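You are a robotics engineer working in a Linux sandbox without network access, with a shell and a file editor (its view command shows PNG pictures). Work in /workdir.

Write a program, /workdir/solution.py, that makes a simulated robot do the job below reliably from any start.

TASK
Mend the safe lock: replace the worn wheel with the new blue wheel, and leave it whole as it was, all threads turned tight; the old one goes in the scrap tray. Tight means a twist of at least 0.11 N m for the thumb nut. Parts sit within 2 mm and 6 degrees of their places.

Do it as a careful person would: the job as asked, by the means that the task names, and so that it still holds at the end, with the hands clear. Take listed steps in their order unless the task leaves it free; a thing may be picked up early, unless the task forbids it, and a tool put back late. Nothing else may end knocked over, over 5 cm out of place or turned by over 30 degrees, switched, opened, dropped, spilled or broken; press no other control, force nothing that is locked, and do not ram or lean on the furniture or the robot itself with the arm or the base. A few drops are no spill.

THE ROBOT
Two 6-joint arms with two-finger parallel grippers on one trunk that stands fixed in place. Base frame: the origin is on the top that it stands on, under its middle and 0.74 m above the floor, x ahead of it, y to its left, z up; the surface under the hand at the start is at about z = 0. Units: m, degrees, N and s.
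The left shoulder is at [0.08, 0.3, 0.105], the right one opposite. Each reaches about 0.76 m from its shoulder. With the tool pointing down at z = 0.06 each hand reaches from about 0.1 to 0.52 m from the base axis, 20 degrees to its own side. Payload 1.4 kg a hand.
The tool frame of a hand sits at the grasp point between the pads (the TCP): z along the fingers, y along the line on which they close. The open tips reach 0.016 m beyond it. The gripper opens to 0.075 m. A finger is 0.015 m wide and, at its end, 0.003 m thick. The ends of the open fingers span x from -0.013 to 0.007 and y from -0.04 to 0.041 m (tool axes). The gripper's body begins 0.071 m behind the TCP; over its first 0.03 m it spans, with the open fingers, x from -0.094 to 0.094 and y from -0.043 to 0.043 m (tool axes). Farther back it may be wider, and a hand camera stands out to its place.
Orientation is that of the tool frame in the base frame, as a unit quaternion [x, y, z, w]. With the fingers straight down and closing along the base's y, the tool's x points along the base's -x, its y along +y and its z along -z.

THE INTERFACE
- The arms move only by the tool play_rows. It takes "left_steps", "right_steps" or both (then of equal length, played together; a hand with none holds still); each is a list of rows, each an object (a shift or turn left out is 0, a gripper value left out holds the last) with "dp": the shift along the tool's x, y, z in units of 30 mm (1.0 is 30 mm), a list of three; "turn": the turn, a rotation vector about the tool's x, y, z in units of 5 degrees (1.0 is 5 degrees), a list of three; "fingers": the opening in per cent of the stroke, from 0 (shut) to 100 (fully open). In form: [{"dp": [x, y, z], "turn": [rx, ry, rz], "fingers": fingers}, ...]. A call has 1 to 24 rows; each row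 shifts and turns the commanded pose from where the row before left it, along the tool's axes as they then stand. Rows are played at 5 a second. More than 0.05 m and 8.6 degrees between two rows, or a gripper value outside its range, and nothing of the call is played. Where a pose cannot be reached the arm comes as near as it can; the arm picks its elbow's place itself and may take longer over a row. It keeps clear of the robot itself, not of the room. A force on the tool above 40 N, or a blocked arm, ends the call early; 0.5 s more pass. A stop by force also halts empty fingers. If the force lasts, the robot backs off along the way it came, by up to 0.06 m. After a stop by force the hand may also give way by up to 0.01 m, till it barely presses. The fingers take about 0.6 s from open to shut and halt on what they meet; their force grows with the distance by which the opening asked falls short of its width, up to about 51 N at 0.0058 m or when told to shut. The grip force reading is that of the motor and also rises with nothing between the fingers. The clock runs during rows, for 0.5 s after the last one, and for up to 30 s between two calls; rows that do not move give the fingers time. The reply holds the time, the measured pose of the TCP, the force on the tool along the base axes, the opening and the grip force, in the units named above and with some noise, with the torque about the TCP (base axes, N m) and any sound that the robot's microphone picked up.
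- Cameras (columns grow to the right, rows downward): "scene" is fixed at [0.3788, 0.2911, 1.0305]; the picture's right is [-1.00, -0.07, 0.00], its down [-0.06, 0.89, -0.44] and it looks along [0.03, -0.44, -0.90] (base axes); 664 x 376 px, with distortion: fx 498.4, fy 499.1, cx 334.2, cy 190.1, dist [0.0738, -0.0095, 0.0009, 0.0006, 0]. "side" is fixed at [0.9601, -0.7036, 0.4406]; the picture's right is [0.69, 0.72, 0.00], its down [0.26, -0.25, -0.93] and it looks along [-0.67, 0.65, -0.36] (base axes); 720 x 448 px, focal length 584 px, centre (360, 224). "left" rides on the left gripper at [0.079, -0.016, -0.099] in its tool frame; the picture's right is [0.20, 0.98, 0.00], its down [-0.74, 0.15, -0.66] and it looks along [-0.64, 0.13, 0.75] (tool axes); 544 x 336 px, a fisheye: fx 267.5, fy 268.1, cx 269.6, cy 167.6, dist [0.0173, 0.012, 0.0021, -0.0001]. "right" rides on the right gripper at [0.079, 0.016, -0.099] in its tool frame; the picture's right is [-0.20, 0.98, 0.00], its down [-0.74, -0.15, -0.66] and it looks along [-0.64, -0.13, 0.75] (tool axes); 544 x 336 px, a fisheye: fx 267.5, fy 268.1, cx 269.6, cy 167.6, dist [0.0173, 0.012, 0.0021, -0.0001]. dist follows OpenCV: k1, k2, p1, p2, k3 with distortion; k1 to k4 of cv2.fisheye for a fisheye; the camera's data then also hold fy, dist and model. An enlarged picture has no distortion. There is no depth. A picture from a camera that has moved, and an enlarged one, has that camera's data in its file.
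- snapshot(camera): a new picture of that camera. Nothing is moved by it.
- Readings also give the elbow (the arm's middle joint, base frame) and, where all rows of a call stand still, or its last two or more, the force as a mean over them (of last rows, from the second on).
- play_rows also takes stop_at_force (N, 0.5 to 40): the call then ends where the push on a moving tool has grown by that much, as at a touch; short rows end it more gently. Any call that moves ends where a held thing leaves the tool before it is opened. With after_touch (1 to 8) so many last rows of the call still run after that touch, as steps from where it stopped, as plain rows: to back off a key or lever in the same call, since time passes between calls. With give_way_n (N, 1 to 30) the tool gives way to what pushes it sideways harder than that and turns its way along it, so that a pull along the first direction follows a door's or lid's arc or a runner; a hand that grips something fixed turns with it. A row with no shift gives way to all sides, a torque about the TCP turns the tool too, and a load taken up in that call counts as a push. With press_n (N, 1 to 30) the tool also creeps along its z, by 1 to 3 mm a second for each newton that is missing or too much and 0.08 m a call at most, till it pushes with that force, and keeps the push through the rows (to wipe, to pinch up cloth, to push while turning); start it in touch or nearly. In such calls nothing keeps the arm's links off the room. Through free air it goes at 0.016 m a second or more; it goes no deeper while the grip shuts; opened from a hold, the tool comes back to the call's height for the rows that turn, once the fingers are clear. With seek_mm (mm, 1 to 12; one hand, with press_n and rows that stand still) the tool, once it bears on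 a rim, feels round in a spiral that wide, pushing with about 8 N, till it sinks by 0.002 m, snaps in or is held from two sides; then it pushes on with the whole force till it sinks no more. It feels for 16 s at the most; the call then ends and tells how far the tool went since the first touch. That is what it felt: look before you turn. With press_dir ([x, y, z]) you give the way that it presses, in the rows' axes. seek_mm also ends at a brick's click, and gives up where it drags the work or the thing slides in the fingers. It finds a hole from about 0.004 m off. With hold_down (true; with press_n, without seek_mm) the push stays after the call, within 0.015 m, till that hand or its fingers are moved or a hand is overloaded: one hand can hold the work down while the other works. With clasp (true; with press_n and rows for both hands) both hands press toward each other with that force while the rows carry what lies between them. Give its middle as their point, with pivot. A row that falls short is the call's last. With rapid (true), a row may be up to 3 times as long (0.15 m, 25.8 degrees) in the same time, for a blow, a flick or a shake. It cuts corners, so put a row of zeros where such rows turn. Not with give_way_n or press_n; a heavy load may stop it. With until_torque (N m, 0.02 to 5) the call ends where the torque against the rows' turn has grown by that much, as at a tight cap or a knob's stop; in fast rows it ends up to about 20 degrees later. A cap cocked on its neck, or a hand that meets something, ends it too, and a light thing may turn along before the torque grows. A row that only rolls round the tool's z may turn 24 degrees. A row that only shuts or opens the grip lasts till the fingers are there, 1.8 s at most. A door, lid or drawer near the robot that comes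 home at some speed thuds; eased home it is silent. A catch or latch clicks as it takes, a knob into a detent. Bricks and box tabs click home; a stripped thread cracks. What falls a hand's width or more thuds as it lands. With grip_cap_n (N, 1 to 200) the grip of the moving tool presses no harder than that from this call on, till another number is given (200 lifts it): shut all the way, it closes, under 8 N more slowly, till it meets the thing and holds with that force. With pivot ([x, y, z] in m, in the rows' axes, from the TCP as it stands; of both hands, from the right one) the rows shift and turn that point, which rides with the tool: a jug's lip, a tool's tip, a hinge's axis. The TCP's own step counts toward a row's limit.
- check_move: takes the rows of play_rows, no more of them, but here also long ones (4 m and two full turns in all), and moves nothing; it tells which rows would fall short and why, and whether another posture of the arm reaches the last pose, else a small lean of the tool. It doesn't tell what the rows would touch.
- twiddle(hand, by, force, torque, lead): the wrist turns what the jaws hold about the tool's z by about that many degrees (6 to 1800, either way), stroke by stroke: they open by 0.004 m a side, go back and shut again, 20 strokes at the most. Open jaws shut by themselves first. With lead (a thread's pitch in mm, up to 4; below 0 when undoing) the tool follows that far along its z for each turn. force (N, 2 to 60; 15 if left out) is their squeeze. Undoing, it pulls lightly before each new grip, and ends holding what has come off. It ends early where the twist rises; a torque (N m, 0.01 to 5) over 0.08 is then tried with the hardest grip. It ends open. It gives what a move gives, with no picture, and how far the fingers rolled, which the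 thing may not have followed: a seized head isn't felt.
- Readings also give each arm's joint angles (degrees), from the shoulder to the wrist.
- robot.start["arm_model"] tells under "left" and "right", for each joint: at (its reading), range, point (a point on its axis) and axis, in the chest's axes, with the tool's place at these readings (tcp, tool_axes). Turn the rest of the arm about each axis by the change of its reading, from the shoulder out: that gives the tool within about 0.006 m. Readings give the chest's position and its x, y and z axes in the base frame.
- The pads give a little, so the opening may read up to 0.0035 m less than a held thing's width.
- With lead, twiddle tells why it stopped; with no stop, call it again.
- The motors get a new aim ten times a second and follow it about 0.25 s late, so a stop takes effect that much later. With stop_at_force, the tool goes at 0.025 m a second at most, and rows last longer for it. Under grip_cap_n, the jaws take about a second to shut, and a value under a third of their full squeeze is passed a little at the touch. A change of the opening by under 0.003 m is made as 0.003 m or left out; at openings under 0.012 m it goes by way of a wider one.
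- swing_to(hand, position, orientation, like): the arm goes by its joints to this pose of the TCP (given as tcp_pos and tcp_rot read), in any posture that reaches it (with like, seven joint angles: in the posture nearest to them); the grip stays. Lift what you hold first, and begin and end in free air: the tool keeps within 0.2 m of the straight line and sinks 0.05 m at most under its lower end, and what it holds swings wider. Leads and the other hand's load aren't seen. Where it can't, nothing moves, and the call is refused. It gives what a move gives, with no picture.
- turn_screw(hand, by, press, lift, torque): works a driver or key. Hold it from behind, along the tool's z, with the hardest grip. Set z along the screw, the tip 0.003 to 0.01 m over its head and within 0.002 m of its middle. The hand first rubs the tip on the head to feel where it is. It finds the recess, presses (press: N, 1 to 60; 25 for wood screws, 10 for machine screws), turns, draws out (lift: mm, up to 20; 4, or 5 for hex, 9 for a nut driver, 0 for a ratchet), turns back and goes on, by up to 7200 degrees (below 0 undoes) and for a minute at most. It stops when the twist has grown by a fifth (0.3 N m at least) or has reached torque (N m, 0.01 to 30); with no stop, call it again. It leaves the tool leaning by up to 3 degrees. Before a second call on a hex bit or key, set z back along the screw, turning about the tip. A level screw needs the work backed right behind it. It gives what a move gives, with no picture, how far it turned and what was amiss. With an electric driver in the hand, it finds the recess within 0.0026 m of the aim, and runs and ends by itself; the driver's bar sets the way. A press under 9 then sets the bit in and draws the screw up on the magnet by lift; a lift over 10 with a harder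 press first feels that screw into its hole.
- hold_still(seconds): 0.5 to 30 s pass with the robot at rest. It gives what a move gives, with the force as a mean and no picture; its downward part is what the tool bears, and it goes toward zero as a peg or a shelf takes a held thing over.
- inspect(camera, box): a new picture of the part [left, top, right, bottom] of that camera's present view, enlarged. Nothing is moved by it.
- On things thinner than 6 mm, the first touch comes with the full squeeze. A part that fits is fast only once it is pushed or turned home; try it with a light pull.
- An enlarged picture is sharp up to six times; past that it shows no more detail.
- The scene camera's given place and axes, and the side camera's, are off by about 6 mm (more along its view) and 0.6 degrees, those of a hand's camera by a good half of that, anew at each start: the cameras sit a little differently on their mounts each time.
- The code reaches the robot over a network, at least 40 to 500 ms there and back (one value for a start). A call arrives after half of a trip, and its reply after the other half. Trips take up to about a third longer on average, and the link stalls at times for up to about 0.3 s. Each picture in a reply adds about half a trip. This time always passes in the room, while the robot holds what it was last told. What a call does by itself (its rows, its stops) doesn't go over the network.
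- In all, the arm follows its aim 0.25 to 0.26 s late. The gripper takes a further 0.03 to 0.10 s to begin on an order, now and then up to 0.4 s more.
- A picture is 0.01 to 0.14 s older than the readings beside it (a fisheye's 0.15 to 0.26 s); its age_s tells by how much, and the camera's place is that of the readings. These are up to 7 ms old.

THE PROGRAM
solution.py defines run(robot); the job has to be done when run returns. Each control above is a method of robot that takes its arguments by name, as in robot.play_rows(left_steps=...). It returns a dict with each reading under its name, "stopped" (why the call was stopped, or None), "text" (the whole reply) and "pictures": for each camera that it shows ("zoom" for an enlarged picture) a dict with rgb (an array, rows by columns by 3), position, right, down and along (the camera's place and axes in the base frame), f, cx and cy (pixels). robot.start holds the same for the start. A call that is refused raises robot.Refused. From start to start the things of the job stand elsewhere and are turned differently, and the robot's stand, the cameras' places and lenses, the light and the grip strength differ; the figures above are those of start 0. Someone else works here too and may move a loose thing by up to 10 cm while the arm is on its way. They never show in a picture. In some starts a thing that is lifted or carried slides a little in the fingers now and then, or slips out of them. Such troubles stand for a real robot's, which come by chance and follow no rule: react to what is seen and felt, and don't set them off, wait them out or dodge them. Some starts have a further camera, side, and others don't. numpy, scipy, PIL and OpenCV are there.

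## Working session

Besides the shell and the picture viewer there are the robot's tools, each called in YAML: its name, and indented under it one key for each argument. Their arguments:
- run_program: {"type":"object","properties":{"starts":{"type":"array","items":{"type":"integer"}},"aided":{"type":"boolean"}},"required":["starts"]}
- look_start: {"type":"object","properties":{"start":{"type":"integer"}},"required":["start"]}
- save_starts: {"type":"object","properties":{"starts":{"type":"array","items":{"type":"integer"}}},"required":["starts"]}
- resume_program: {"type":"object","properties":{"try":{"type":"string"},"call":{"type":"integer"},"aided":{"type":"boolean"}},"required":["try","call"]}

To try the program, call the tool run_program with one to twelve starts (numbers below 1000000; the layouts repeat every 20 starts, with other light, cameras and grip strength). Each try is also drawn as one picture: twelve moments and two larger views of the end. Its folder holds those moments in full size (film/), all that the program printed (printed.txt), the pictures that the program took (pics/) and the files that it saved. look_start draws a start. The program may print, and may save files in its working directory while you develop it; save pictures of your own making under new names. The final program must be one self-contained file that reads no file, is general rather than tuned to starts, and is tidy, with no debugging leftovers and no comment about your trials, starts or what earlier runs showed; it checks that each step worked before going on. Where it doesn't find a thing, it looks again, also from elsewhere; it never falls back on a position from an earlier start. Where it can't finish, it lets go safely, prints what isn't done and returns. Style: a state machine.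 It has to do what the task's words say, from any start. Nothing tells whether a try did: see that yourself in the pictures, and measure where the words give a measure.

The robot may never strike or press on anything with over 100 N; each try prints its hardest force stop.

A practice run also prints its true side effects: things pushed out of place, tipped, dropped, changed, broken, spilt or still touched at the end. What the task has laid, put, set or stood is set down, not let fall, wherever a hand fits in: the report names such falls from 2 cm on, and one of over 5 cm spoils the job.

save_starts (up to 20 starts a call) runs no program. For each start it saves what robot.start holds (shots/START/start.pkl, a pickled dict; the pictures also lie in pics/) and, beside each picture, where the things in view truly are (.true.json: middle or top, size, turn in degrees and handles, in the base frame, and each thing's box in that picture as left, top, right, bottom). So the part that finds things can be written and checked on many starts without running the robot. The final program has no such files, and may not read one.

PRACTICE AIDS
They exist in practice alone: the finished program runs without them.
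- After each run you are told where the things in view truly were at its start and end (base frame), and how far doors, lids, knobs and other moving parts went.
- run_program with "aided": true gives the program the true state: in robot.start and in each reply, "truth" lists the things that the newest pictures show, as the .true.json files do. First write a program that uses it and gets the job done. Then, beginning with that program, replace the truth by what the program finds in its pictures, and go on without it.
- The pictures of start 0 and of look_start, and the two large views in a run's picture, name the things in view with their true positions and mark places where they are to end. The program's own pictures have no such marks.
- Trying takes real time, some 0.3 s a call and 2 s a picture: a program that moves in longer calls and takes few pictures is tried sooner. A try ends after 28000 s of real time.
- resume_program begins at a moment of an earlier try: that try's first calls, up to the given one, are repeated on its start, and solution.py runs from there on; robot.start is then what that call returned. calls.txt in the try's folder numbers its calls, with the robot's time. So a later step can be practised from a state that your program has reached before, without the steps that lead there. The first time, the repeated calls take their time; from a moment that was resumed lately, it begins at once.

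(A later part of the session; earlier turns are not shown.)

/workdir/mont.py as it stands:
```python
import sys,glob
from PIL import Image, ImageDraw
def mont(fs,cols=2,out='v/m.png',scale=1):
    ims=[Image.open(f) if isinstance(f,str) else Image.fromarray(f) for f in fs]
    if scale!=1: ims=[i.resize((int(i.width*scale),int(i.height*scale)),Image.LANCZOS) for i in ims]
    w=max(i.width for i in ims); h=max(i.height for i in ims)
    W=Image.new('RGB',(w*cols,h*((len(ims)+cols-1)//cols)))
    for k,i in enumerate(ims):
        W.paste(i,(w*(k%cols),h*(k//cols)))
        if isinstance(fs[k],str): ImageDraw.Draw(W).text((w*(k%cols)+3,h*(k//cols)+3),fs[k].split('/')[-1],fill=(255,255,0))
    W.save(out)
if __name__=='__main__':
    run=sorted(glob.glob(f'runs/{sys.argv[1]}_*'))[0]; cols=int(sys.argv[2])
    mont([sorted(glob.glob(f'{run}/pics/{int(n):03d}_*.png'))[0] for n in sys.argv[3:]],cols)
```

run_program:
  starts: [1,4,0,6,15,16,36,26,17,5]
  aided: true

```text
start 1: the program ran to its end; ended at 53 s after 51 calls; force stops 0; side effects: none; picture: runs/024_start1/film.png
truly, at the start (base frame, m): blue wheel middle [0.25, 0.3, 0.016], turned -90.0 degrees; lock hood middle [0.3, 0.08, 0.03], turned -90.0 degrees; thumb nut middle [0.3, 0.122, 0.058], turned -90.0 degrees; thumb nut middle [0.3, 0.038, 0.058], turned -90.0 degrees; scrap top [0.27, -0.22, 0.004], turned -90.0 degrees; scrap tray middle [0.27, -0.22, 0.015], turned -90.0 degrees; leaflet middle [0.554, -0.043, 0.133], turned -80.0 degrees; relocker box middle [0.66, -0.42, 0.035], turned -90.0 degrees; dial ring box middle [0.66, 0.56, 0.055], turned -89.0 degrees
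truly, at the end (base frame, m): blue wheel middle [0.25, 0.3, 0.016], turned -90.0 degrees; lock hood middle [0.3, 0.08, 0.03], turned -90.0 degrees; thumb nut middle [0.3, 0.122, 0.058], turned -90.0 degrees; thumb nut middle [0.3, 0.038, 0.058], turned -90.0 degrees; scrap top [0.27, -0.22, 0.004], turned -90.0 degrees; scrap tray middle [0.27, -0.22, 0.015], turned -90.0 degrees; leaflet middle [0.554, -0.043, 0.133], turned -80.0 degrees; relocker box middle [0.66, -0.42, 0.035], turned -90.0 degrees
.00/140 [ 2.4  1.  -2.5]
    lock 0.97/473 [-0.4  0.1  0.3 -2.3 -2.7 -2.6] #10
    lock 0.91/546 [-0.7  0.1 -0.6 -0.1  0.2 -0. ] #13
    lock 0.90/521 [ 0.7  0.1 -0.1  0.1 -0.1  0. ] #16
    drag [3. 9. 4. 5. 7. 4.] droop [-0. -1. -2.  2. -0. -1.] offs [ 0.3 -0.3 -0.2 -2.9 -0.3 -2.3] [-11.1   9.5  -0.3]
[find_spares outer thumb nut] t=30 call=21 cpu=5
    see blue whee Sce False 0.24/42 [ 753.5 -234.3   12. ] <blue w [250. 300.  16.] y-90.0 t0> #23
    see blue whee Sce False 0.07/13 [ 415.99 -360.28   12.  ] <blue w [250. 300.  16.] y-90.0 t0> #24
    see blue whee Sce False 0.08/14 [ 618.49 -360.28   12.  ] <blue w [250. 300.  16.] y-90.0 t0> #25
    see blue whee Sce False 0.12/21 [611.74 539.72  12.  ] <blue w [250. 300.  16.] y-90.0 t0> #26
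    see blue whee Arm False 0.09/6 [334.99  19.97  12.  ] <blue w [250. 300.  16.] y-90.0 t0> #28
    see blue whee Arm False 0.22/38 [656.74  67.22  12.  ] <blue w [250. 300.  16.] y-90.0 t0> #29
    see blue whee Arm False 0.11/5 [334.99 107.72  12.  ] <blue w [250. 300.  16.] y-90.0 t0> #30
    see blue whee Arm False 0.03/2 [280.99  17.72  12.  ] <blue w [250. 300.  16.] y-90.0 t0> #31
    see blue whee Sce False 0.09/16 [193.24 175.22  12.  ] <blue w [250. 300.  16.] y-90.0 t0> #36
    see blue whee Sce False 0.24/42 [ 753.49 -234.28   12.  ] <blue w [250. 300.  16.] y-90.0 t0> #37
    see blue whee Sce False 0.07/13 [ 415.99 -360.28   12.  ] <blue w [250. 300.  16.] y-90.0 t0> #38
    see blue whee Sce False 0.09/15 [ 618.49 -360.28   12.  ] <blue w [250. 300.  16.] y-90.0 t0> #39
    notch 49.5 c1.6
    see blue whee Arm True 0.91/159 [253.17 309.98  10.07] y0.0 d [ 1.43 -4.75 -1.93] <blue w [250. 300.  16.] y-90.0 t0> #41
    see scrap tra Sce False 0.54/106 [ 265.99 -210.28    0.  ] <scrap  [ 270. -220.   15.] y-90.0 t0> #43
    see scrap tra Sce False 0.14/23 [ 703.49 -360.28    0.  ] <scrap  [ 270. -220.   15.] y-90.0 t0> #44
    see scrap tra Sce False 0.34/66 [753.49 539.72   0.  ] <scrap  [ 270. -220.   15.] y-90.0 t0> #45
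    see scrap tra Sce False 0.16/31 [203.49 277.22   0.  ] <scrap  [ 270. -220.   15.] y-90.0 t0> #46
    see scrap tra Arm True 0.82/161 [ 279.06 -221.47   -3.11] y-88.1 d [  0.57 -36.2   -3.11] <scrap  [ 270. -220.   15.] y-90.0 t0> #48
[loosen outer thumb nut] t=53 call=50 cpu=15
END t 52.8 calls 50
<blue w [250. 300.  16.] y-90.0 t0> <lock h [300.  80.  30.] y-90.0 t0> <thumb  [300. 122.  58.] y-90.0 t0> <thumb  [300.  38.  58.] y-90.0 t0> <scrap  [ 270. -220.   15.] y-90.0 t0>

start 4: the program ran to its end; ended at 60 s after 75 calls; force stops 0; side effects: none; picture: runs/024_start4/film.png
truly, at the start (base frame, m): blue wheel middle [0.25, 0.3, 0.016], turned -90.0 degrees; lock hood middle [0.3, 0.08, 0.03], turned -90.0 degrees; thumb nut middle [0.3, 0.122, 0.058], turned -90.0 degrees; thumb nut middle [0.3, 0.038, 0.058], turned -90.0 degrees; scrap top [0.27, -0.22, 0.004], turned -90.0 degrees; leaflet middle [0.504, 0.157, 0.133], turned -85.0 degrees; scrap tray middle [0.27, -0.22, 0.015], turned -90.0 degrees; relocker box middle [0.66, -0.42, 0.035], turned -90.0 degrees; dial ring box middle [0.66, 0.56, 0.055], turned -89.0 degrees
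truly, at the end (base frame, m): blue wheel middle [0.25, 0.3, 0.016], turned -90.0 degrees; lock hood middle [0.3, 0.08, 0.03], turned -90.0 degrees; thumb nut middle [0.3, 0.122, 0.058], turned -90.0 degrees; thumb nut middle [0.3, 0.038, 0.058], turned -90.0 degrees; scrap top [0.27, -0.22, 0.004], turned -90.0 degrees; scrap tray middle [0.27, -0.22, 0.015], turned -90.0 degrees; leaflet middle [0.504, 0.157, 0.133], turned -85.0 degrees; relocker box middle [0.66, -0.42, 0.035], turned -90.0 degrees
=5
[calibrate outer thumb nut] t=20 call=20 cpu=5
    mount False 0.47/61 [-0.1 -0.5  0.1]
    mount False 0.47/61 [-0.1 -0.5  0.1]
TROUBLE: the hand camera does not make out the fingertips (call 25)
[recover outer thumb nut] t=23 call=25 cpu=6
[calibrate outer thumb nut] t=26 call=28 cpu=6
    mount False 0.63/82 [-0.1 -0.4 -0.2]
    mount False 0.62/81 [-0.2 -0.4 -0.2]
TROUBLE: the hand camera does not make out the fingertips (call 33)
[recover outer thumb nut] t=29 call=33 cpu=6
[calibrate outer thumb nut] t=32 call=36 cpu=6
    mount False 0.47/61 [-0.2 -0.1  0.1]
    mount False 0.47/61 [-0.2 -0.1  0.1]
TROUBLE: the hand camera does not make out the fingertips (call 41)
[recover outer thumb nut] t=35 call=41 cpu=6
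[calibrate outer thumb nut] t=38 call=44 cpu=6
    mount False 0.47/61 [-0.  -0.  -0.1]
    mount False 0.47/61 [-0. -0.  0.]
TROUBLE: the hand camera does not make out the fingertips (call 49)
[recover outer thumb nut] t=41 call=49 cpu=6
[calibrate outer thumb nut] t=44 call=52 cpu=6
    mount False 0.47/62 [-0.2 -0.2 -0.2]
    mount False 0.47/62 [-0.2 -0.2 -0.1]
TROUBLE: the hand camera does not make out the fingertips (call 57)
[recover outer thumb nut] t=47 call=57 cpu=7
[calibrate outer thumb nut] t=50 call=60 cpu=7
    mount False 0.47/62 [ 0.3 -0.1  0.3]
    mount False 0.47/62 [ 0.3 -0.1  0.3]
TROUBLE: the hand camera does not make out the fingertips (call 65)
[recover outer thumb nut] t=53 call=65 cpu=7
[calibrate outer thumb nut] t=56 call=68 cpu=7
    mount False 0.47/61 [ 0.  -0.2 -0.3]
    mount False 0.47/61 [-0.1 -0.2 -0.3]
TROUBLE: the hand camera does not make out the fingertips (call 73)
[give_up outer thumb nut] t=58 call=73 cpu=7
Not done: the outer thumb nut is not laid aside.
Not done: the bolt-side thumb nut is not laid aside.
Not done: the hood is not laid aside.
Not done: the drive cam is not laid aside.
Not done: the red wheel is not laid aside.
Not done: the spacer is not laid aside.
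Not done: the worn wheel is not put in the scrap tray.
Not done: the blue wheel is not fitted.
Not done: the spacer is not fitted.
Not done: the red wheel is not fitted.
Not done: the drive cam is not fitted.
Not done: the hood is not fitted.
Not done: the outer thumb nut is not fitted.
Not done: the bolt-side thumb nut is not fitted.
END t 59.5 calls 74
<blue w [250. 300.  16.] y-90.0 t0> <lock h [300.  80.  30.] y-90.0 t0> <thumb  [300. 122.  58.] y-90.0 t0> <thumb  [300.  38.  58.] y-90.0 t0> <scrap  [ 270. -220.   15.] y-90.0 t0>

start 0: the program ran to its end; ended at 41 s after 31 calls; force stops 0; side effects: none; picture: runs/024_start0/film.png
truly, at the start (base frame, m): blue wheel middle [0.15, -0.1, 0.016], turned 0.0 degrees; lock hood middle [0.37, -0.05, 0.03], turned 0.0 degrees; thumb nut middle [0.328, -0.05, 0.058], turned 0.0 degrees; thumb nut middle [0.412, -0.05, 0.058], turned 0.0 degrees; scrap top [0.67, -0.08, 0.004], turned 0.0 degrees; leaflet middle [0.374, 0.134, 0.133], turned -8.0 degrees; scrap tray middle [0.67, -0.08, 0.015], turned 0.0 degrees
truly, at the end (base frame, m): blue wheel middle [0.15, -0.1, 0.016], turned 0.0 degrees; lock hood middle [0.37, -0.05, 0.03], turned 0.0 degrees; thumb nut middle [0.328, -0.05, 0.058], turned 0.0 degrees; thumb nut middle [0.412, -0.05, 0.058], turned 0.0 degrees; scrap top [0.67, -0.08, 0.004], turned 0.0 degrees; leaflet middle [0.374, 0.134, 0.133], turned -8.0 degrees; scrap tray middle [0.67, -0.08, 0.015], turned 0.0 degrees
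[find_lock outer thumb nut] t=0 call=0 cpu=1
    see lock Sce True 0.84/587 [362.7 -60.4   1.6] y-0.0 d [40.7 -2.4  1.6] <lock h [370. -50.  30.] y0.0 t0> #2
[choose_arm outer thumb nut] t=0 call=2 cpu=5
[calibrate outer thumb nut] t=8 call=4 cpu=5
    mount True 1.00/140 [1.8 0.4 1. ]
    lock 0.94/592x7 [-7.9 -8.7 -0.4 -1.  -1.3 -0.7] #10
    lock 0.93/477 [-0.5 -0.4  0.2 -0.2 -0.  -0. ] #13
    lock 0.90/522 [ 0.2  0.3  0.   0.2 -0.   0. ] #16
    drag [3. 9. 2. 5. 7. 6.] droop [ 0. -4.  4. -3.  0.  1.] offs [-0.1 -0.1  0.  -0.2  1.7  0.5] [-12.1  -5.4  -0.3]
[find_spares outer thumb nut] t=32 call=21 cpu=8
    see blue whee Sce True 0.97/169 [ 142.1 -111.5   12. ] y-0.0 d [2.2 2.9 0. ] <blue w [ 150. -100.   16.] y0.0 t0> #23
    see scrap tra Sce False 0.53/103 [650.2 -85.4   0. ] <scrap  [670. -80.  15.] y0.0 t0> #25
    see scrap tra Sce False 0.17/34 [ 287.73 -197.9     0.  ] <scrap  [670. -80.  15.] y0.0 t0> #26
    see scrap tra Sce False 0.11/19 [175.23 -85.4    0.  ] <scrap  [670. -80.  15.] y0.0 t0> #27
    see scrap tra Sce False 0.10/20 [ -87.27 -360.4     0.  ] <scrap  [670. -80.  15.] y0.0 t0> #28
    see scrap tra Arm True 0.85/166 [674.58 -91.02  -2.86] y0.3 d [49.36 -5.62 -2.86] <scrap  [670. -80.  15.] y0.0 t0> #30
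[loosen outer thumb nut] t=32 call=30 cpu=15
END t 32.3 calls 30
<blue w [ 150. -100.   16.] y0.0 t0> <lock h [370. -50.  30.] y0.0 t0> <thumb  [328. -50.  58.] y0.0 t0> <thumb  [412. -50.  58.] y0.0 t0> <scrap  [670. -80.  15.] y0.0 t0>

start 6: the program ran to its end; ended at 48 s after 31 calls; force stops 0; side effects: none; picture: runs/024_start6/film.png
truly, at the start (base frame, m): blue wheel middle [0.1, -0.05, 0.016], turned 0.0 degrees; lock hood middle [0.32, 0.0, 0.03], turned 0.0 degrees; thumb nut middle [0.278, 0.0, 0.058], turned 0.0 degrees; thumb nut middle [0.362, 0.0, 0.058], turned 0.0 degrees; scrap top [0.62, -0.03, 0.004], turned 0.0 degrees; leaflet middle [0.434, 0.201, 0.133], turned 14.0 degrees; scrap tray middle [0.62, -0.03, 0.015], turned 0.0 degrees
truly, at the end (base frame, m): blue wheel middle [0.1, -0.05, 0.016], turned 0.0 degrees; lock hood middle [0.32, 0.0, 0.03], turned 0.0 degrees; thumb nut middle [0.278, 0.0, 0.058], turned 0.0 degrees; thumb nut middle [0.362, 0.0, 0.058], turned 0.0 degrees; scrap top [0.62, -0.03, 0.004], turned 0.0 degrees; leaflet middle [0.434, 0.201, 0.133], turned 14.0 degrees; scrap tray middle [0.62, -0.03, 0.015], turned 0.0 degrees
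[find_lock outer thumb nut] t=0 call=0 cpu=1
    see lock Sce True 0.92/623 [317.4  -3.4  -1.1] y-0.4 d [-43.6   0.6  -1.1] <lock h [320.   0.  30.] y0.0 t0> #2
[choose_arm outer thumb nut] t=0 call=2 cpu=5
[calibrate outer thumb nut] t=8 call=4 cpu=5
    mount True 0.99/138 [ 1.  -0.4  1.2]
    lock 0.95/607x7 [ 1.9 -7.8 -0.7 -3.3 -1.3  0.2] #10
    lock 0.95/480 [-0.5  0.3  0.5 -0.2 -0.1  0. ] #13
    lock 0.90/518 [ 0.6 -0.3  0.2  0.3  0.1 -0. ] #16
    drag [2. 8. 3. 4. 6. 5.] droop [ 1. -2. -1. -1.  1.  0.] offs [ 0.   0.   0.1  1.6  3.1 -0.3] [-0.9  3.7  0.3]
[find_spares outer thumb nut] t=36 call=21 cpu=7
    see blue whee Sce True 0.66/114 [ 99.8 -51.3  11.2] y-0.0 d [-1.6  3.9 -0.8] <blue w [100. -50.  16.] y0.0 t0> #23
    see scrap tra Sce False 0.40/79 [604.9  -28.41   0.  ] <scrap  [620. -30.  15.] y0.0 t0> #25
    see scrap tra Sce False 0.34/66 [754.9  321.59   0.  ] <scrap  [620. -30.  15.] y0.0 t0> #26
    see scrap tra Sce False 0.24/41 [129.9  -65.91   0.  ] <scrap  [620. -30.  15.] y0.0 t0> #27
    see scrap tra Sce False 0.20/40 [204.9  434.09   0.  ] <scrap  [620. -30.  15.] y0.0 t0> #28
    see scrap tra Arm True 0.73/143 [629.98 -35.36  -3.08] y0.1 d [50.08 -6.94 -3.08] <scrap  [620. -30.  15.] y0.0 t0> #30
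[loosen outer thumb nut] t=36 call=30 cpu=16
END t 35.9 calls 30
<blue w [100. -50.  16.] y0.0 t0> <lock h [320.   0.  30.] y0.0 t0> <thumb  [278.   0.  58.] y0.0 t0> <thumb  [362.   0.  58.] y0.0 t0> <scrap  [620. -30.  15.] y0.0 t0>

start 15: the program ran to its end; ended at 93 s after 57 calls; force stops 0; side effects: none; picture: runs/024_start15/film.png
truly, at the start (base frame, m): blue wheel middle [0.53, 0.389, 0.016], turned -135.0 degrees; lock hood middle [0.41, 0.198, 0.03], turned -135.0 degrees; thumb nut middle [0.44, 0.228, 0.058], turned -135.0 degrees; thumb nut middle [0.38, 0.168, 0.058], turned -135.0 degrees; scrap top [0.177, 0.007, 0.004], turned -135.0 degrees; relocker box middle [0.311, -0.41, 0.035], turned -135.0 degrees; leaflet middle [0.626, 0.041, 0.133], turned -155.0 degrees; scrap tray middle [0.177, 0.007, 0.015], turned -135.0 degrees
truly, at the end (base frame, m): blue wheel middle [0.53, 0.389, 0.016], turned -135.0 degrees; lock hood middle [0.41, 0.198, 0.03], turned -135.0 degrees; thumb nut middle [0.44, 0.228, 0.058], turned -135.0 degrees; thumb nut middle [0.38, 0.168, 0.058], turned -135.0 degrees; scrap top [0.177, 0.007, 0.004], turned -135.0 degrees; relocker box middle [0.311, -0.41, 0.035], turned -135.0 degrees; scrap tray middle [0.177, 0.007, 0.015], turned -135.0 degrees; leaflet middle [0.626, 0.041, 0.133], turned -155.0 degrees
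1.2 -0.1]
[find_spares outer thumb nut] t=36 call=21 cpu=5
    see blue whee Sce True 0.72/125 [533.4 387.8  11.6] y-0.0 d [-4.1 -3.8 -0.4] <blue w [530. 389.  16.] y-135.0 t0> #23
    see scrap tra Sce False 0.52/102 [188.7  -1.9   0. ] <scrap  [177.   7.  15.] y-135.0 t0> #25
    see scrap tra Sce False 0.24/47 [551.2 160.6   0. ] <scrap  [177.   7.  15.] y-135.0 t0> #26
    see scrap tra Sce False 0.02/4 [288.7 310.6   0. ] <scrap  [177.   7.  15.] y-135.0 t0> #27
    see scrap tra Sce False 0.13/26 [313.7 523.1   0. ] <scrap  [177.   7.  15.] y-135.0 t0> #28
    see scrap tra Arm False 0.20/39 [863.7 260.6   0. ] <scrap  [177.   7.  15.] y-135.0 t0> #30
    see scrap tra Arm False 0.29/57 [663.7 435.6   0. ] <scrap  [177.   7.  15.] y-135.0 t0> #31
    see scrap tra Arm False 0.10/8 [513.7 348.1   0. ] <scrap  [177.   7.  15.] y-135.0 t0> #32
    see scrap tra Arm False 0.25/34 [726.2 -14.4   0. ] <scrap  [177.   7.  15.] y-135.0 t0> #33
    see scrap tra Sce False 0.53/103 [188.7  -1.9   0. ] <scrap  [177.   7.  15.] y-135.0 t0> #38
    see scrap tra Sce False 0.05/10 [301.2 485.6   0. ] <scrap  [177.   7.  15.] y-135.0 t0> #39
    see scrap tra Sce False 0.25/49 [538.7 148.1   0. ] <scrap  [177.   7.  15.] y-135.0 t0> #40
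    see scrap tra Sce False 0.09/16 [426.2 335.6   0. ] <scrap  [177.   7.  15.] y-135.0 t0> #41
    see scrap tra Arm False 0.75/46 [213.7  48.1   0. ] <scrap  [177.   7.  15.] y-135.0 t0> #43
    see scrap tra Arm False 0.03/6 [863.7 -64.4   0. ] <scrap  [177.   7.  15.] y-135.0 t0> #44
    see scrap tra Arm False 0.02/2 [863.7 260.6   0. ] <scrap  [177.   7.  15.] y-135.0 t0> #45
    see scrap tra Arm False 0.03/3 [501.2 335.6   0. ] <scrap  [177.   7.  15.] y-135.0 t0> #46
    see scrap tra Sce False 0.53/103 [188.7  -1.9   0. ] <scrap  [177.   7.  15.] y-135.0 t0> #51
    see scrap tra Sce False 0.10/20 [163.7 298.1   0. ] <scrap  [177.   7.  15.] y-135.0 t0> #52
    see scrap tra Sce False 0.24/47 [538.7 148.1   0. ] <scrap  [177.   7.  15.] y-135.0 t0> #53
    see scrap tra Sce False 0.06/11 [288.7 473.1   0. ] <scrap  [177.   7.  15.] y-135.0 t0> #54
    see scrap tra Arm True 0.80/157 [178.91  -2.06  -5.69] y45.6 d [ -9.79 -25.16  -5.69] <scrap  [177.   7.  15.] y-135.0 t0> #56
[loosen outer thumb nut] t=81 call=56 cpu=38
END t 80.8 calls 56
<blue w [530. 389.  16.] y-135.0 t0> <lock h [410. 198.  30.] y-135.0 t0> <thumb  [440. 228.  58.] y-135.0 t0> <thumb  [380. 168.  58.] y-135.0 t0> <scrap  [177.   7.  15.] y-135.0 t0>

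start 16: the program ran to its end; ended at 34 s after 26 calls; force stops 0; side effects: none; picture: runs/024_start16/film.png
truly, at the start (base frame, m): blue wheel middle [0.53, 0.389, 0.016], turned -135.0 degrees; lock hood middle [0.41, 0.198, 0.03], turned -135.0 degrees; thumb nut middle [0.44, 0.228, 0.058], turned -135.0 degrees; thumb nut middle [0.38, 0.168, 0.058], turned -135.0 degrees; scrap top [0.177, 0.007, 0.004], turned -135.0 degrees; relocker box middle [0.311, -0.41, 0.035], turned -135.0 degrees; leaflet middle [0.593, 0.109, 0.133], turned -143.0 degrees; scrap tray middle [0.177, 0.007, 0.015], turned -135.0 degrees
truly, at the end (base frame, m): blue wheel middle [0.53, 0.389, 0.016], turned -135.0 degrees; lock hood middle [0.41, 0.198, 0.03], turned -135.0 degrees; thumb nut middle [0.44, 0.228, 0.058], turned -135.0 degrees; thumb nut middle [0.38, 0.168, 0.058], turned -135.0 degrees; scrap top [0.177, 0.007, 0.004], turned -135.0 degrees; relocker box middle [0.311, -0.41, 0.035], turned -135.0 degrees; leaflet middle [0.593, 0.109, 0.133], turned -143.0 degrees; scrap tray middle [0.177, 0.007, 0.015], turned -135.0 degrees
[find_lock outer thumb nut] t=0 call=0 cpu=1
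    see lock Sce True 0.75/502 [408.4 187.2   0.5] y-135.4 d [32.4 29.2  0.5] <lock h [410. 198.  30.] y-135.0 t0> #2
[choose_arm outer thumb nut] t=0 call=2 cpu=4
[calibrate outer thumb nut] t=7 call=4 cpu=4
    mount True 0.85/116 [-1.5  1.7  7.3]
    lock 0.91/447x7 [ -5.3 -11.8   1.3   0.6   1.   -6.4] #10
    lock 0.88/532 [-0.3  0.4 -0.4 -0.  -0.1 -0. ] #13
    lock 0.87/509 [-0.2 -0.3  0.8  0.1  0.1  0. ] #16
    drag [2. 8. 5. 6. 5. 3.] droop [-0. -1.  1. -1. -0.  0.] offs [ 0.9 -0.  -0.1  1.1  0.3 -5.5] [  4.6 -10.4   1. ]
[find_spares outer thumb nut] t=32 call=21 cpu=7
    see blue whee Sce True 0.94/164 [529.3 378.2  11.4] y-0.0 d [-0.6 -2.5 -0.6] <blue w [530. 389.  16.] y-135.0 t0> #23
    see scrap tra Sce True 0.72/141 [174.   -3.1  -0.5] y44.8 d [ 3.1 -2.9 -0.5] <scrap  [177.   7.  15.] y-135.0 t0> #25
[loosen outer thumb nut] t=32 call=25 cpu=9
END t 32.2 calls 25
<blue w [530. 389.  16.] y-135.0 t0> <lock h [410. 198.  30.] y-135.0 t0> <thumb  [440. 228.  58.] y-135.0 t0> <thumb  [380. 168.  58.] y-135.0 t0> <scrap  [177.   7.  15.] y-135.0 t0>

start 36: the program ran to its end; ended at 72 s after 57 calls; force stops 0; side effects: none; picture: runs/024_start36/film.png
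truly, at the start (base frame, m): blue wheel middle [0.53, 0.389, 0.016], turned -135.0 degrees; lock hood middle [0.41, 0.198, 0.03], turned -135.0 degrees; thumb nut middle [0.44, 0.228, 0.058], turned -135.0 degrees; thumb nut middle [0.38, 0.168, 0.058], turned -135.0 degrees; scrap top [0.177, 0.007, 0.004], turned -135.0 degrees; relocker box middle [0.311, -0.41, 0.035], turned -135.0 degrees; leaflet middle [0.593, 0.109, 0.133], turned -143.0 degrees; scrap tray middle [0.177, 0.007, 0.015], turned -135.0 degrees
truly, at the end (base frame, m): blue wheel middle [0.53, 0.389, 0.016], turned -135.0 degrees; lock hood middle [0.41, 0.198, 0.03], turned -135.0 degrees; thumb nut middle [0.44, 0.228, 0.058], turned -135.0 degrees; thumb nut middle [0.38, 0.168, 0.058], turned -135.0 degrees; scrap top [0.177, 0.007, 0.004], turned -135.0 degrees; relocker box middle [0.311, -0.41, 0.035], turned -135.0 degrees; scrap tray middle [0.177, 0.007, 0.015], turned -135.0 degrees; leaflet middle [0.593, 0.109, 0.133], turned -143.0 degrees
u=5
    see blue whee Sce True 0.89/154 [529.2 396.5  11.3] y-0.0 d [-4.7  0.2 -0.7] <blue w [530. 389.  16.] y-135.0 t0> #23
    see scrap tra Sce False 0.58/114 [185.2  19.7   0. ] <scrap  [177.   7.  15.] y-135.0 t0> #25
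    see scrap tra Sce False 0.14/28 [510.16 369.75   0.  ] <scrap  [177.   7.  15.] y-135.0 t0> #26
    see scrap tra Sce False 0.15/29 [860.16  82.25   0.  ] <scrap  [177.   7.  15.] y-135.0 t0> #27
    see scrap tra Sce False 0.01/1 [210.16 444.75   0.  ] <scrap  [177.   7.  15.] y-135.0 t0> #28
    see scrap tra Arm False 0.22/38 [647.66  94.75   0.  ] <scrap  [177.   7.  15.] y-135.0 t0> #30
    see scrap tra Arm False 0.08/7 [510.16 344.75   0.  ] <scrap  [177.   7.  15.] y-135.0 t0> #31
    see scrap tra Arm False 0.20/24 [697.66 469.75   0.  ] <scrap  [177.   7.  15.] y-135.0 t0> #32
    see scrap tra Arm False 0.05/7 [297.66 494.75   0.  ] <scrap  [177.   7.  15.] y-135.0 t0> #33
    see scrap tra Sce False 0.59/115 [185.16  19.75   0.  ] <scrap  [177.   7.  15.] y-135.0 t0> #38
    see scrap tra Sce False 0.14/28 [860.16  82.25   0.  ] <scrap  [177.   7.  15.] y-135.0 t0> #39
    see scrap tra Sce False 0.23/42 [547.66 282.25   0.  ] <scrap  [177.   7.  15.] y-135.0 t0> #40
    see scrap tra Sce False 0.09/17 [185.16 394.75   0.  ] <scrap  [177.   7.  15.] y-135.0 t0> #41
    see scrap tra Arm False 0.86/42 [222.66  57.25   0.  ] <scrap  [177.   7.  15.] y-135.0 t0> #43
    see scrap tra Arm False 0.01/1 [497.66 344.75   0.  ] <scrap  [177.   7.  15.] y-135.0 t0> #44
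    see scrap tra Arm False 0.00/0 [472.66 657.25   0.  ] <scrap  [177.   7.  15.] y-135.0 t0> #45
    see scrap tra Arm False 0.06/7 [772.66 507.25   0.  ] <scrap  [177.   7.  15.] y-135.0 t0> #46
    see scrap tra Sce False 0.59/115 [185.16  19.75   0.  ] <scrap  [177.   7.  15.] y-135.0 t0> #51
    see scrap tra Sce False 0.15/29 [860.16  69.75   0.  ] <scrap  [177.   7.  15.] y-135.0 t0> #52
    see scrap tra Sce False 0.03/6 [160.16 394.75   0.  ] <scrap  [177.   7.  15.] y-135.0 t0> #53
    see scrap tra Sce False 0.09/14 [510.16 357.25   0.  ] <scrap  [177.   7.  15.] y-135.0 t0> #54
    see scrap tra Arm True 0.80/157 [170.42   7.85  -2.3 ] y45.2 d [-14.74 -24.4   -2.3 ] <scrap  [177.   7.  15.] y-135.0 t0> #56
[loosen outer thumb nut] t=63 call=56 cpu=37
END t 63.3 calls 56
<blue w [530. 389.  16.] y-135.0 t0> <lock h [410. 198.  30.] y-135.0 t0> <thumb  [440. 228.  58.] y-135.0 t0> <thumb  [380. 168.  58.] y-135.0 t0> <scrap  [177.   7.  15.] y-135.0 t0>

start 26: the program ran to its end; ended at 651 s after 437 calls; force stops 0; side effects: none; picture: runs/024_start26/film.png
truly, at the start (base frame, m): blue wheel middle [0.1, -0.05, 0.016], turned 0.0 degrees; lock hood middle [0.32, 0.0, 0.03], turned 0.0 degrees; thumb nut middle [0.278, 0.0, 0.058], turned 0.0 degrees; thumb nut middle [0.362, 0.0, 0.058], turned 0.0 degrees; scrap top [0.62, -0.03, 0.004], turned 0.0 degrees; leaflet middle [0.435, 0.201, 0.133], turned 14.0 degrees; scrap tray middle [0.62, -0.03, 0.015], turned 0.0 degrees
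truly, at the end (base frame, m): blue wheel middle [0.1, -0.05, 0.016], turned 0.0 degrees; lock hood middle [0.32, 0.0, 0.03], turned 0.0 degrees; thumb nut middle [0.278, 0.0, 0.058], turned 0.0 degrees; thumb nut middle [0.362, 0.0, 0.058], turned 0.0 degrees; scrap top [0.62, -0.03, 0.004], turned 0.0 degrees; dial ring box middle [-0.16, 0.36, 0.055], turned 1.0 degrees; leaflet middle [0.483, 0.126, 0.048], turned -29.0 degrees; scrap tray middle [0.62, -0.03, 0.015], turned 0.0 degrees
  0.  ] <scrap  [620. -30.  15.] y0.0 t0> #413
    see scrap tra Sce False 0.26/45 [130.31  -8.94   0.  ] <scrap  [620. -30.  15.] y0.0 t0> #414
    see scrap tra Sce False 0.12/24 [167.81 441.06   0.  ] <scrap  [620. -30.  15.] y0.0 t0> #415
    see scrap tra Arm False 0.33/58 [767.81 -83.94   0.  ] <scrap  [620. -30.  15.] y0.0 t0> #417
    see scrap tra Arm False 0.22/43 [ -32.19 -246.44    0.  ] <scrap  [620. -30.  15.] y0.0 t0> #418
    see scrap tra Arm False 0.01/1 [ 480.31 -258.94    0.  ] <scrap  [620. -30.  15.] y0.0 t0> #419
    see scrap tra Arm False 0.00/0 [105.31 -21.44   0.  ] <scrap  [620. -30.  15.] y0.0 t0> #420
   ! 421 {'stops so far': 2}
   ! 422 {'stops so far': 2}
   ! 423 {'stops so far': 2}
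    see scrap tra Sce False 0.36/70 [667.81 -46.44   0.  ] <scrap  [620. -30.  15.] y0.0 t0> #425
    see scrap tra Sce False 0.53/103 [755.31 316.06   0.  ] <scrap  [620. -30.  15.] y0.0 t0> #426
    see scrap tra Sce False 0.26/44 [142.81  16.06   0.  ] <scrap  [620. -30.  15.] y0.0 t0> #427
    see scrap tra Sce False 0.14/27 [180.31 441.06   0.  ] <scrap  [620. -30.  15.] y0.0 t0> #428
    see scrap tra Arm False 0.01/2 [592.81 441.06   0.  ] <scrap  [620. -30.  15.] y0.0 t0> #430
    see scrap tra Arm False 0.02/2 [730.31 -83.94   0.  ] <scrap  [620. -30.  15.] y0.0 t0> #431
    see scrap tra Arm False 0.10/17 [ 442.81 -271.44    0.  ] <scrap  [620. -30.  15.] y0.0 t0> #432
    see scrap tra Arm False 0.11/15 [155.31 366.06   0.  ] <scrap  [620. -30.  15.] y0.0 t0> #433
TROUBLE: the scrap tray is nowhere to be seen (call 433)
[give_up outer thumb nut] t=629 call=433 cpu=401
Not done: the outer thumb nut is not laid aside.
Not done: the bolt-side thumb nut is not laid aside.
Not done: the hood is not laid aside.
Not done: the drive cam is not laid aside.
Not done: the red wheel is not laid aside.
Not done: the spacer is not laid aside.
Not done: the worn wheel is not put in the scrap tray.
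Not done: the blue wheel is not fitted.
Not done: the spacer is not fitted.
Not done: the red wheel is not fitted.
Not done: the drive cam is not fitted.
Not done: the hood is not fitted.
Not done: the outer thumb nut is not fitted.
Not done: the bolt-side thumb nut is not fitted.
   ! 434 {'stops so far': 2}
   ! 435 {'stops so far': 2}
   ! 436 {'stops so far': 2}
END t 650.8 calls 436
<blue w [100. -50.  16.] y0.0 t0> <lock h [320.   0.  30.] y0.0 t0> <thumb  [278.   0.  58.] y0.0 t0> <thumb  [362.   0.  58.] y0.0 t0> <scrap  [620. -30.  15.] y0.0 t0>

start 17: the program ran to its end; ended at 40 s after 28 calls; force stops 0; side effects: none; picture: runs/024_start17/film.png
truly, at the start (base frame, m): blue wheel middle [0.25, 0.3, 0.016], turned -90.0 degrees; lock hood middle [0.3, 0.08, 0.03], turned -90.0 degrees; thumb nut middle [0.3, 0.122, 0.058], turned -90.0 degrees; thumb nut middle [0.3, 0.038, 0.058], turned -90.0 degrees; scrap top [0.27, -0.22, 0.004], turned -90.0 degrees; scrap tray middle [0.27, -0.22, 0.015], turned -90.0 degrees; relocker box middle [0.66, -0.42, 0.035], turned -90.0 degrees; leaflet middle [0.632, -0.017, 0.133], turned -85.0 degrees; dial ring box middle [0.66, 0.56, 0.055], turned -89.0 degrees
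truly, at the end (base frame, m): blue wheel middle [0.25, 0.3, 0.016], turned -90.0 degrees; lock hood middle [0.3, 0.08, 0.03], turned -90.0 degrees; thumb nut middle [0.3, 0.122, 0.058], turned -90.0 degrees; thumb nut middle [0.3, 0.038, 0.058], turned -90.0 degrees; scrap top [0.27, -0.22, 0.004], turned -90.0 degrees; scrap tray middle [0.27, -0.22, 0.015], turned -90.0 degrees; leaflet middle [0.632, -0.017, 0.133], turned -85.0 degrees; relocker box middle [0.66, -0.42, 0.035], turned -90.0 degrees
[find_lock outer thumb nut] t=0 call=0 cpu=0
    see lock Sce True 0.89/594 [286.   65.2   1.3] y-89.8 d [-3.  48.2  1.3] <lock h [300.  80.  30.] y-90.0 t0> #2
[choose_arm outer thumb nut] t=0 call=2 cpu=5
[calibrate outer thumb nut] t=8 call=4 cpu=5
    mount True 1.00/140 [ 5.4 -0.8  2.4]
    lock 0.97/500x7 [-19.1 -17.4  -1.4  -2.1   0.3   0.5] #10
    lock 0.94/570 [-0.1  0.2 -0.6  0.1 -0.1  0. ] #13
    lock 0.94/547 [ 0.3  0.1  0.6 -0.  -0.1  0.1] #16
    drag [3. 8. 5. 6. 5. 4.] droop [ 1. -2.  0. -0.  1.  2.] offs [ 0.2 -0.1  0.  -1.1 -1.6  0.7] [-18.1  -9.8  -0.8]
[find_spares outer thumb nut] t=34 call=21 cpu=8
    see blue whee Sce True 0.93/162 [235.3 285.4  11.7] y-0.0 d [-1.2 -4.8 -0.3] <blue w [250. 300.  16.] y-90.0 t0> #23
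    see scrap tra Sce True 0.80/157 [ 256.9 -237.9    0.3] y90.3 d [-4.1 -3.1  0.3] <scrap  [ 270. -220.   15.] y-90.0 t0> #25
[loosen outer thumb nut] t=40 call=27 cpu=9
END t 39.5 calls 27
<blue w [250. 300.  16.] y-90.0 t0> <lock h [300.  80.  30.] y-90.0 t0> <thumb  [300. 122.  58.] y-90.0 t0> <thumb  [300.  38.  58.] y-90.0 t0> <scrap  [ 270. -220.   15.] y-90.0 t0>

start 5: the program ran to its end; ended at 80 s after 75 calls; force stops 0; side effects: none; picture: runs/024_start5/film.png
truly, at the start (base frame, m): blue wheel middle [0.25, 0.3, 0.016], turned -90.0 degrees; lock hood middle [0.3, 0.08, 0.03], turned -90.0 degrees; thumb nut middle [0.3, 0.122, 0.058], turned -90.0 degrees; thumb nut middle [0.3, 0.038, 0.058], turned -90.0 degrees; scrap top [0.27, -0.22, 0.004], turned -90.0 degrees; leaflet middle [0.497, 0.198, 0.133], turned -84.0 degrees; scrap tray middle [0.27, -0.22, 0.015], turned -90.0 degrees; relocker box middle [0.66, -0.42, 0.035], turned -90.0 degrees; dial ring box middle [0.66, 0.56, 0.055], turned -89.0 degrees
truly, at the end (base frame, m): blue wheel middle [0.25, 0.3, 0.016], turned -90.0 degrees; lock hood middle [0.3, 0.08, 0.03], turned -90.0 degrees; thumb nut middle [0.3, 0.122, 0.058], turned -90.0 degrees; thumb nut middle [0.3, 0.038, 0.058], turned -90.0 degrees; scrap top [0.27, -0.22, 0.004], turned -90.0 degrees; scrap tray middle [0.27, -0.22, 0.015], turned -90.0 degrees; leaflet middle [0.497, 0.198, 0.133], turned -84.0 degrees; relocker box middle [0.66, -0.42, 0.035], turned -90.0 degrees
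er thumb nut] t=24 call=20 cpu=5
    mount False 0.83/108 [ 0.2 -0.4 -0.3]
    mount False 0.85/110 [ 0.2 -0.4 -0.4]
TROUBLE: the hand camera does not make out the fingertips (call 25)
[recover outer thumb nut] t=28 call=25 cpu=5
[calibrate outer thumb nut] t=32 call=28 cpu=5
    mount False 0.82/107 [-0.1 -0.  -0.2]
    mount False 0.81/105 [ 0.1 -0.  -0. ]
TROUBLE: the hand camera does not make out the fingertips (call 33)
[recover outer thumb nut] t=36 call=33 cpu=6
[calibrate outer thumb nut] t=40 call=36 cpu=6
    mount False 0.84/109 [-0.1  0.  -0.1]
    mount False 0.82/106 [-0.   0.  -0.2]
TROUBLE: the hand camera does not make out the fingertips (call 41)
[recover outer thumb nut] t=45 call=41 cpu=6
[calibrate outer thumb nut] t=48 call=44 cpu=6
    mount False 0.85/110 [-0.   0.2 -0.2]
    mount False 0.83/108 [-0.   0.2 -0.2]
TROUBLE: the hand camera does not make out the fingertips (call 49)
[recover outer thumb nut] t=53 call=49 cpu=6
[calibrate outer thumb nut] t=57 call=52 cpu=6
    mount False 0.80/104 [ 0.  -0.1 -0.2]
    mount False 0.82/107 [-0.1 -0.1 -0.2]
TROUBLE: the hand camera does not make out the fingertips (call 57)
[recover outer thumb nut] t=61 call=57 cpu=6
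[calibrate outer thumb nut] t=64 call=60 cpu=7
    mount False 0.82/107 [ 0.  -0.3 -0.1]
    mount False 0.82/107 [ 0.  -0.3 -0.1]
TROUBLE: the hand camera does not make out the fingertips (call 65)
[recover outer thumb nut] t=69 call=65 cpu=7
[calibrate outer thumb nut] t=73 call=68 cpu=7
    mount False 0.83/108 [-0.1 -0.  -0.1]
    mount False 0.84/109 [-0.1 -0.2 -0.1]
TROUBLE: the hand camera does not make out the fingertips (call 73)
[give_up outer thumb nut] t=77 call=73 cpu=7
Not done: the outer thumb nut is not laid aside.
Not done: the bolt-side thumb nut is not laid aside.
Not done: the hood is not laid aside.
Not done: the drive cam is not laid aside.
Not done: the red wheel is not laid aside.
Not done: the spacer is not laid aside.
Not done: the worn wheel is not put in the scrap tray.
Not done: the blue wheel is not fitted.
Not done: the spacer is not fitted.
Not done: the red wheel is not fitted.
Not done: the drive cam is not fitted.
Not done: the hood is not fitted.
Not done: the outer thumb nut is not fitted.
Not done: the bolt-side thumb nut is not fitted.
END t 79.0 calls 74
<blue w [250. 300.  16.] y-90.0 t0> <lock h [300.  80.  30.] y-90.0 t0> <thumb  [300. 122.  58.] y-90.0 t0> <thumb  [300.  38.  58.] y-90.0 t0> <scrap  [ 270. -220.   15.] y-90.0 t0>
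```

```bash
cd /workdir && grep -v "see scrap" runs/024_start26/printed.txt | cut -c1-200 | head -24; head -16 runs/024_start4/printed.txt | cut -c1-150;  head -16 runs/024_start5/printed.txt | cut -c1-150; ls runs/024_start4/pics | head -30 | tr '\n' ' '; rm -f v/m.png; python3 -c "
from mont import mont
import glob
g=lambda s,n: sorted(glob.glob(f'runs/024_start{s}/pics/*.png'))[n]
mont([g(4,-3),g(5,-3),'runs/024_start26/bad_25_see.jpg','runs/024_start6/bad_25_see.jpg','runs/024_start15/bad_25_see.jpg',g(26,-1)],3,scale=.8)"
```

```text
[find_lock outer thumb nut] t=0 call=0 cpu=1
    see lock Sce True 0.86/574 [317.8  -8.9   1.7] y179.9 d [-46.2   1.1   1.7] <lock h [320.   0.  30.] y0.0 t0> #2
[choose_arm outer thumb nut] t=0 call=2 cpu=4
[calibrate outer thumb nut] t=8 call=4 cpu=4
    mount True 1.00/137 [ 1.2 -1.8 -1.1]
   ! 8 {'stopped': 'stopped in row 6 (left hand): the arm was blocked; the commanded pose is now the measured one', 'stops so far': 1, 'stopped in row 6 (left hand)': 'the arm was blocked; the command
TROUBLE: the arm was stopped: stopped in row 6 (left hand): the arm was blocked; the commanded pose is now the measured one (call 8)
[recover outer thumb nut] t=12 call=8 cpu=4
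   ! 9 {'stops so far': 1}
   ! 10 {'stops so far': 1}
   ! 11 {'stops so far': 1}
[calibrate outer thumb nut] t=15 call=11 cpu=4
   ! 12 {'stops so far': 1}
   ! 13 {'stops so far': 1}
    mount True 0.99/139 [ 1.1 -1.9 -1.4]
   ! 15 {'stopped': 'stopped in row 6 (left hand): the arm was blocked; the commanded pose is now the measured one', 'stops so far': 2, 'stopped in row 6 (left hand)': 'the arm was blocked; the comman
TROUBLE: the arm was stopped: stopped in row 6 (left hand): the arm was blocked; the commanded pose is now the measured one (call 15)
[recover outer thumb nut] t=20 call=15 cpu=4
   ! 16 {'stops so far': 2}
   ! 17 {'stops so far': 2}
   ! 18 {'stops so far': 2}
[calibrate outer thumb nut] t=22 call=18 cpu=4
   ! 19 {'stops so far': 2}
   ! 20 {'stops so far': 2}
[find_lock outer thumb nut] t=0 call=0 cpu=0
    see lock Sce True 0.91/610 [305.9  80.7   0.6] y-89.6 d [ 1.9 42.7  0.6] <lock h [300.  80.  30.] y-90.0 t0> #2
[choose_arm outer thumb nut] t=0 call=2 cpu=5
[calibrate outer thumb nut] t=8 call=4 cpu=5
    mount False 0.47/61 [-0.3  0.1  0.2]
    mount False 0.47/61 [-0.2  0.1  0.1]
TROUBLE: the hand camera does not make out the fingertips (call 9)
[recover outer thumb nut] t=11 call=9 cpu=5
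[calibrate outer thumb nut] t=14 call=12 cpu=5
    mount False 0.47/61 [-0.  -0.2 -0. ]
    mount False 0.47/61 [-0.4 -0.3 -0.1]
TROUBLE: the hand camera does not make out the fingertips (call 17)
[recover outer thumb nut] t=17 call=17 cpu=5
[calibrate outer thumb nut] t=20 call=20 cpu=5
    mount False 0.47/61 [-0.1 -0.5  0.1]
    mount False 0.47/61 [-0.1 -0.5  0.1]
[find_lock outer thumb nut] t=0 call=0 cpu=0
    see lock Sce True 0.91/609 [306.7  80.8  -2.5] y-90.0 d [ 2.7 42.8 -2.5] <lock h [300.  80.  30.] y-90.0 t0> #2
[choose_arm outer thumb nut] t=0 call=2 cpu=4
[calibrate outer thumb nut] t=8 call=4 cpu=5
    mount False 0.81/105 [ 0.1  0.1 -0.2]
    mount False 0.81/105 [ 0.1  0.1 -0.3]
TROUBLE: the hand camera does not make out the fingertips (call 9)
[recover outer thumb nut] t=12 call=9 cpu=5
[calibrate outer thumb nut] t=16 call=12 cpu=5
    mount False 0.84/109 [-0.1 -0.  -0.3]
    mount False 0.85/110 [ 0.  -0.  -0.3]
TROUBLE: the hand camera does not make out the fingertips (call 17)
[recover outer thumb nut] t=20 call=17 cpu=5
[calibrate outer thumb nut] t=24 call=20 cpu=5
    mount False 0.83/108 [ 0.2 -0.4 -0.3]
    mount False 0.85/110 [ 0.2 -0.4 -0.4]
000_left.json 000_left.png 000_right.json 000_right.png 000_scene.json 000_scene.png 000_side.json 000_side.png 001_zoom.json 001_zoom.png 002_zoom.json 002_zoom.png 008_zoom.json 008_zoom.png 011_zoom.json 011_zoom.png 018_zoom.json 018_zoom.png 020_zoom.json 020_zoom.png 027_zoom.json 027_zoom.png 029_zoom.json 029_zoom.png 036_zoom.json 036_zoom.png 038_zoom.json 038_zoom.png 045_zoom.json 045_zoom.png Traceback (most recent call last):
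  File "<string>", line 5, in <module>
    mont([g(4,-3),g(5,-3),'runs/024_start26/bad_25_see.jpg','runs/024_start6/bad_25_see.jpg','runs/024_start15/bad_25_see.jpg',g(26,-1)],3,scale=.8)
    ~~~~^^^^^^^^^^^^^^^^^^^^^^^^^^^^^^^^^^^^^^^^^^^^^^^^^^^^^^^^^^^^^^^^^^^^^^^^^^^^^^^^^^^^^^^^^^^^^^^^^^^^^^^^^^^^^^^^^^^^^^^^^^^^^^^^^^^^^^^^^^^^
  File "/workdir/mont.py", line 4, in mont
    ims=[Image.open(f) if isinstance(f,str) else Image.fromarray(f) for f in fs]
         ~~~~~~~~~~^^^
    fp = builtins.open(filename, "rb")
FileNotFoundError: [Errno 2] No such file or directory: 'runs/024_start26/bad_25_see.jpg'
```

View /workdir/v/m.png

```text
The path /workdir/v/m.png does not exist. Please provide a valid path.
```

```bash
cd /workdir && rm -f v/m.png; python3 -c "
from mont import mont
import glob
g=lambda s,n: sorted(glob.glob(f'runs/024_start{s}/pics/*.png'))[n]
mont([g(4,-3),g(5,-3),'runs/024_start6/bad_25_see.jpg','runs/024_start15/bad_25_see.jpg','runs/024_start6/bad_23_see.jpg',glob.glob('runs/024_start26/pics/002*.png')[0]],3,scale=.8)"
```

```text
(no output)
```

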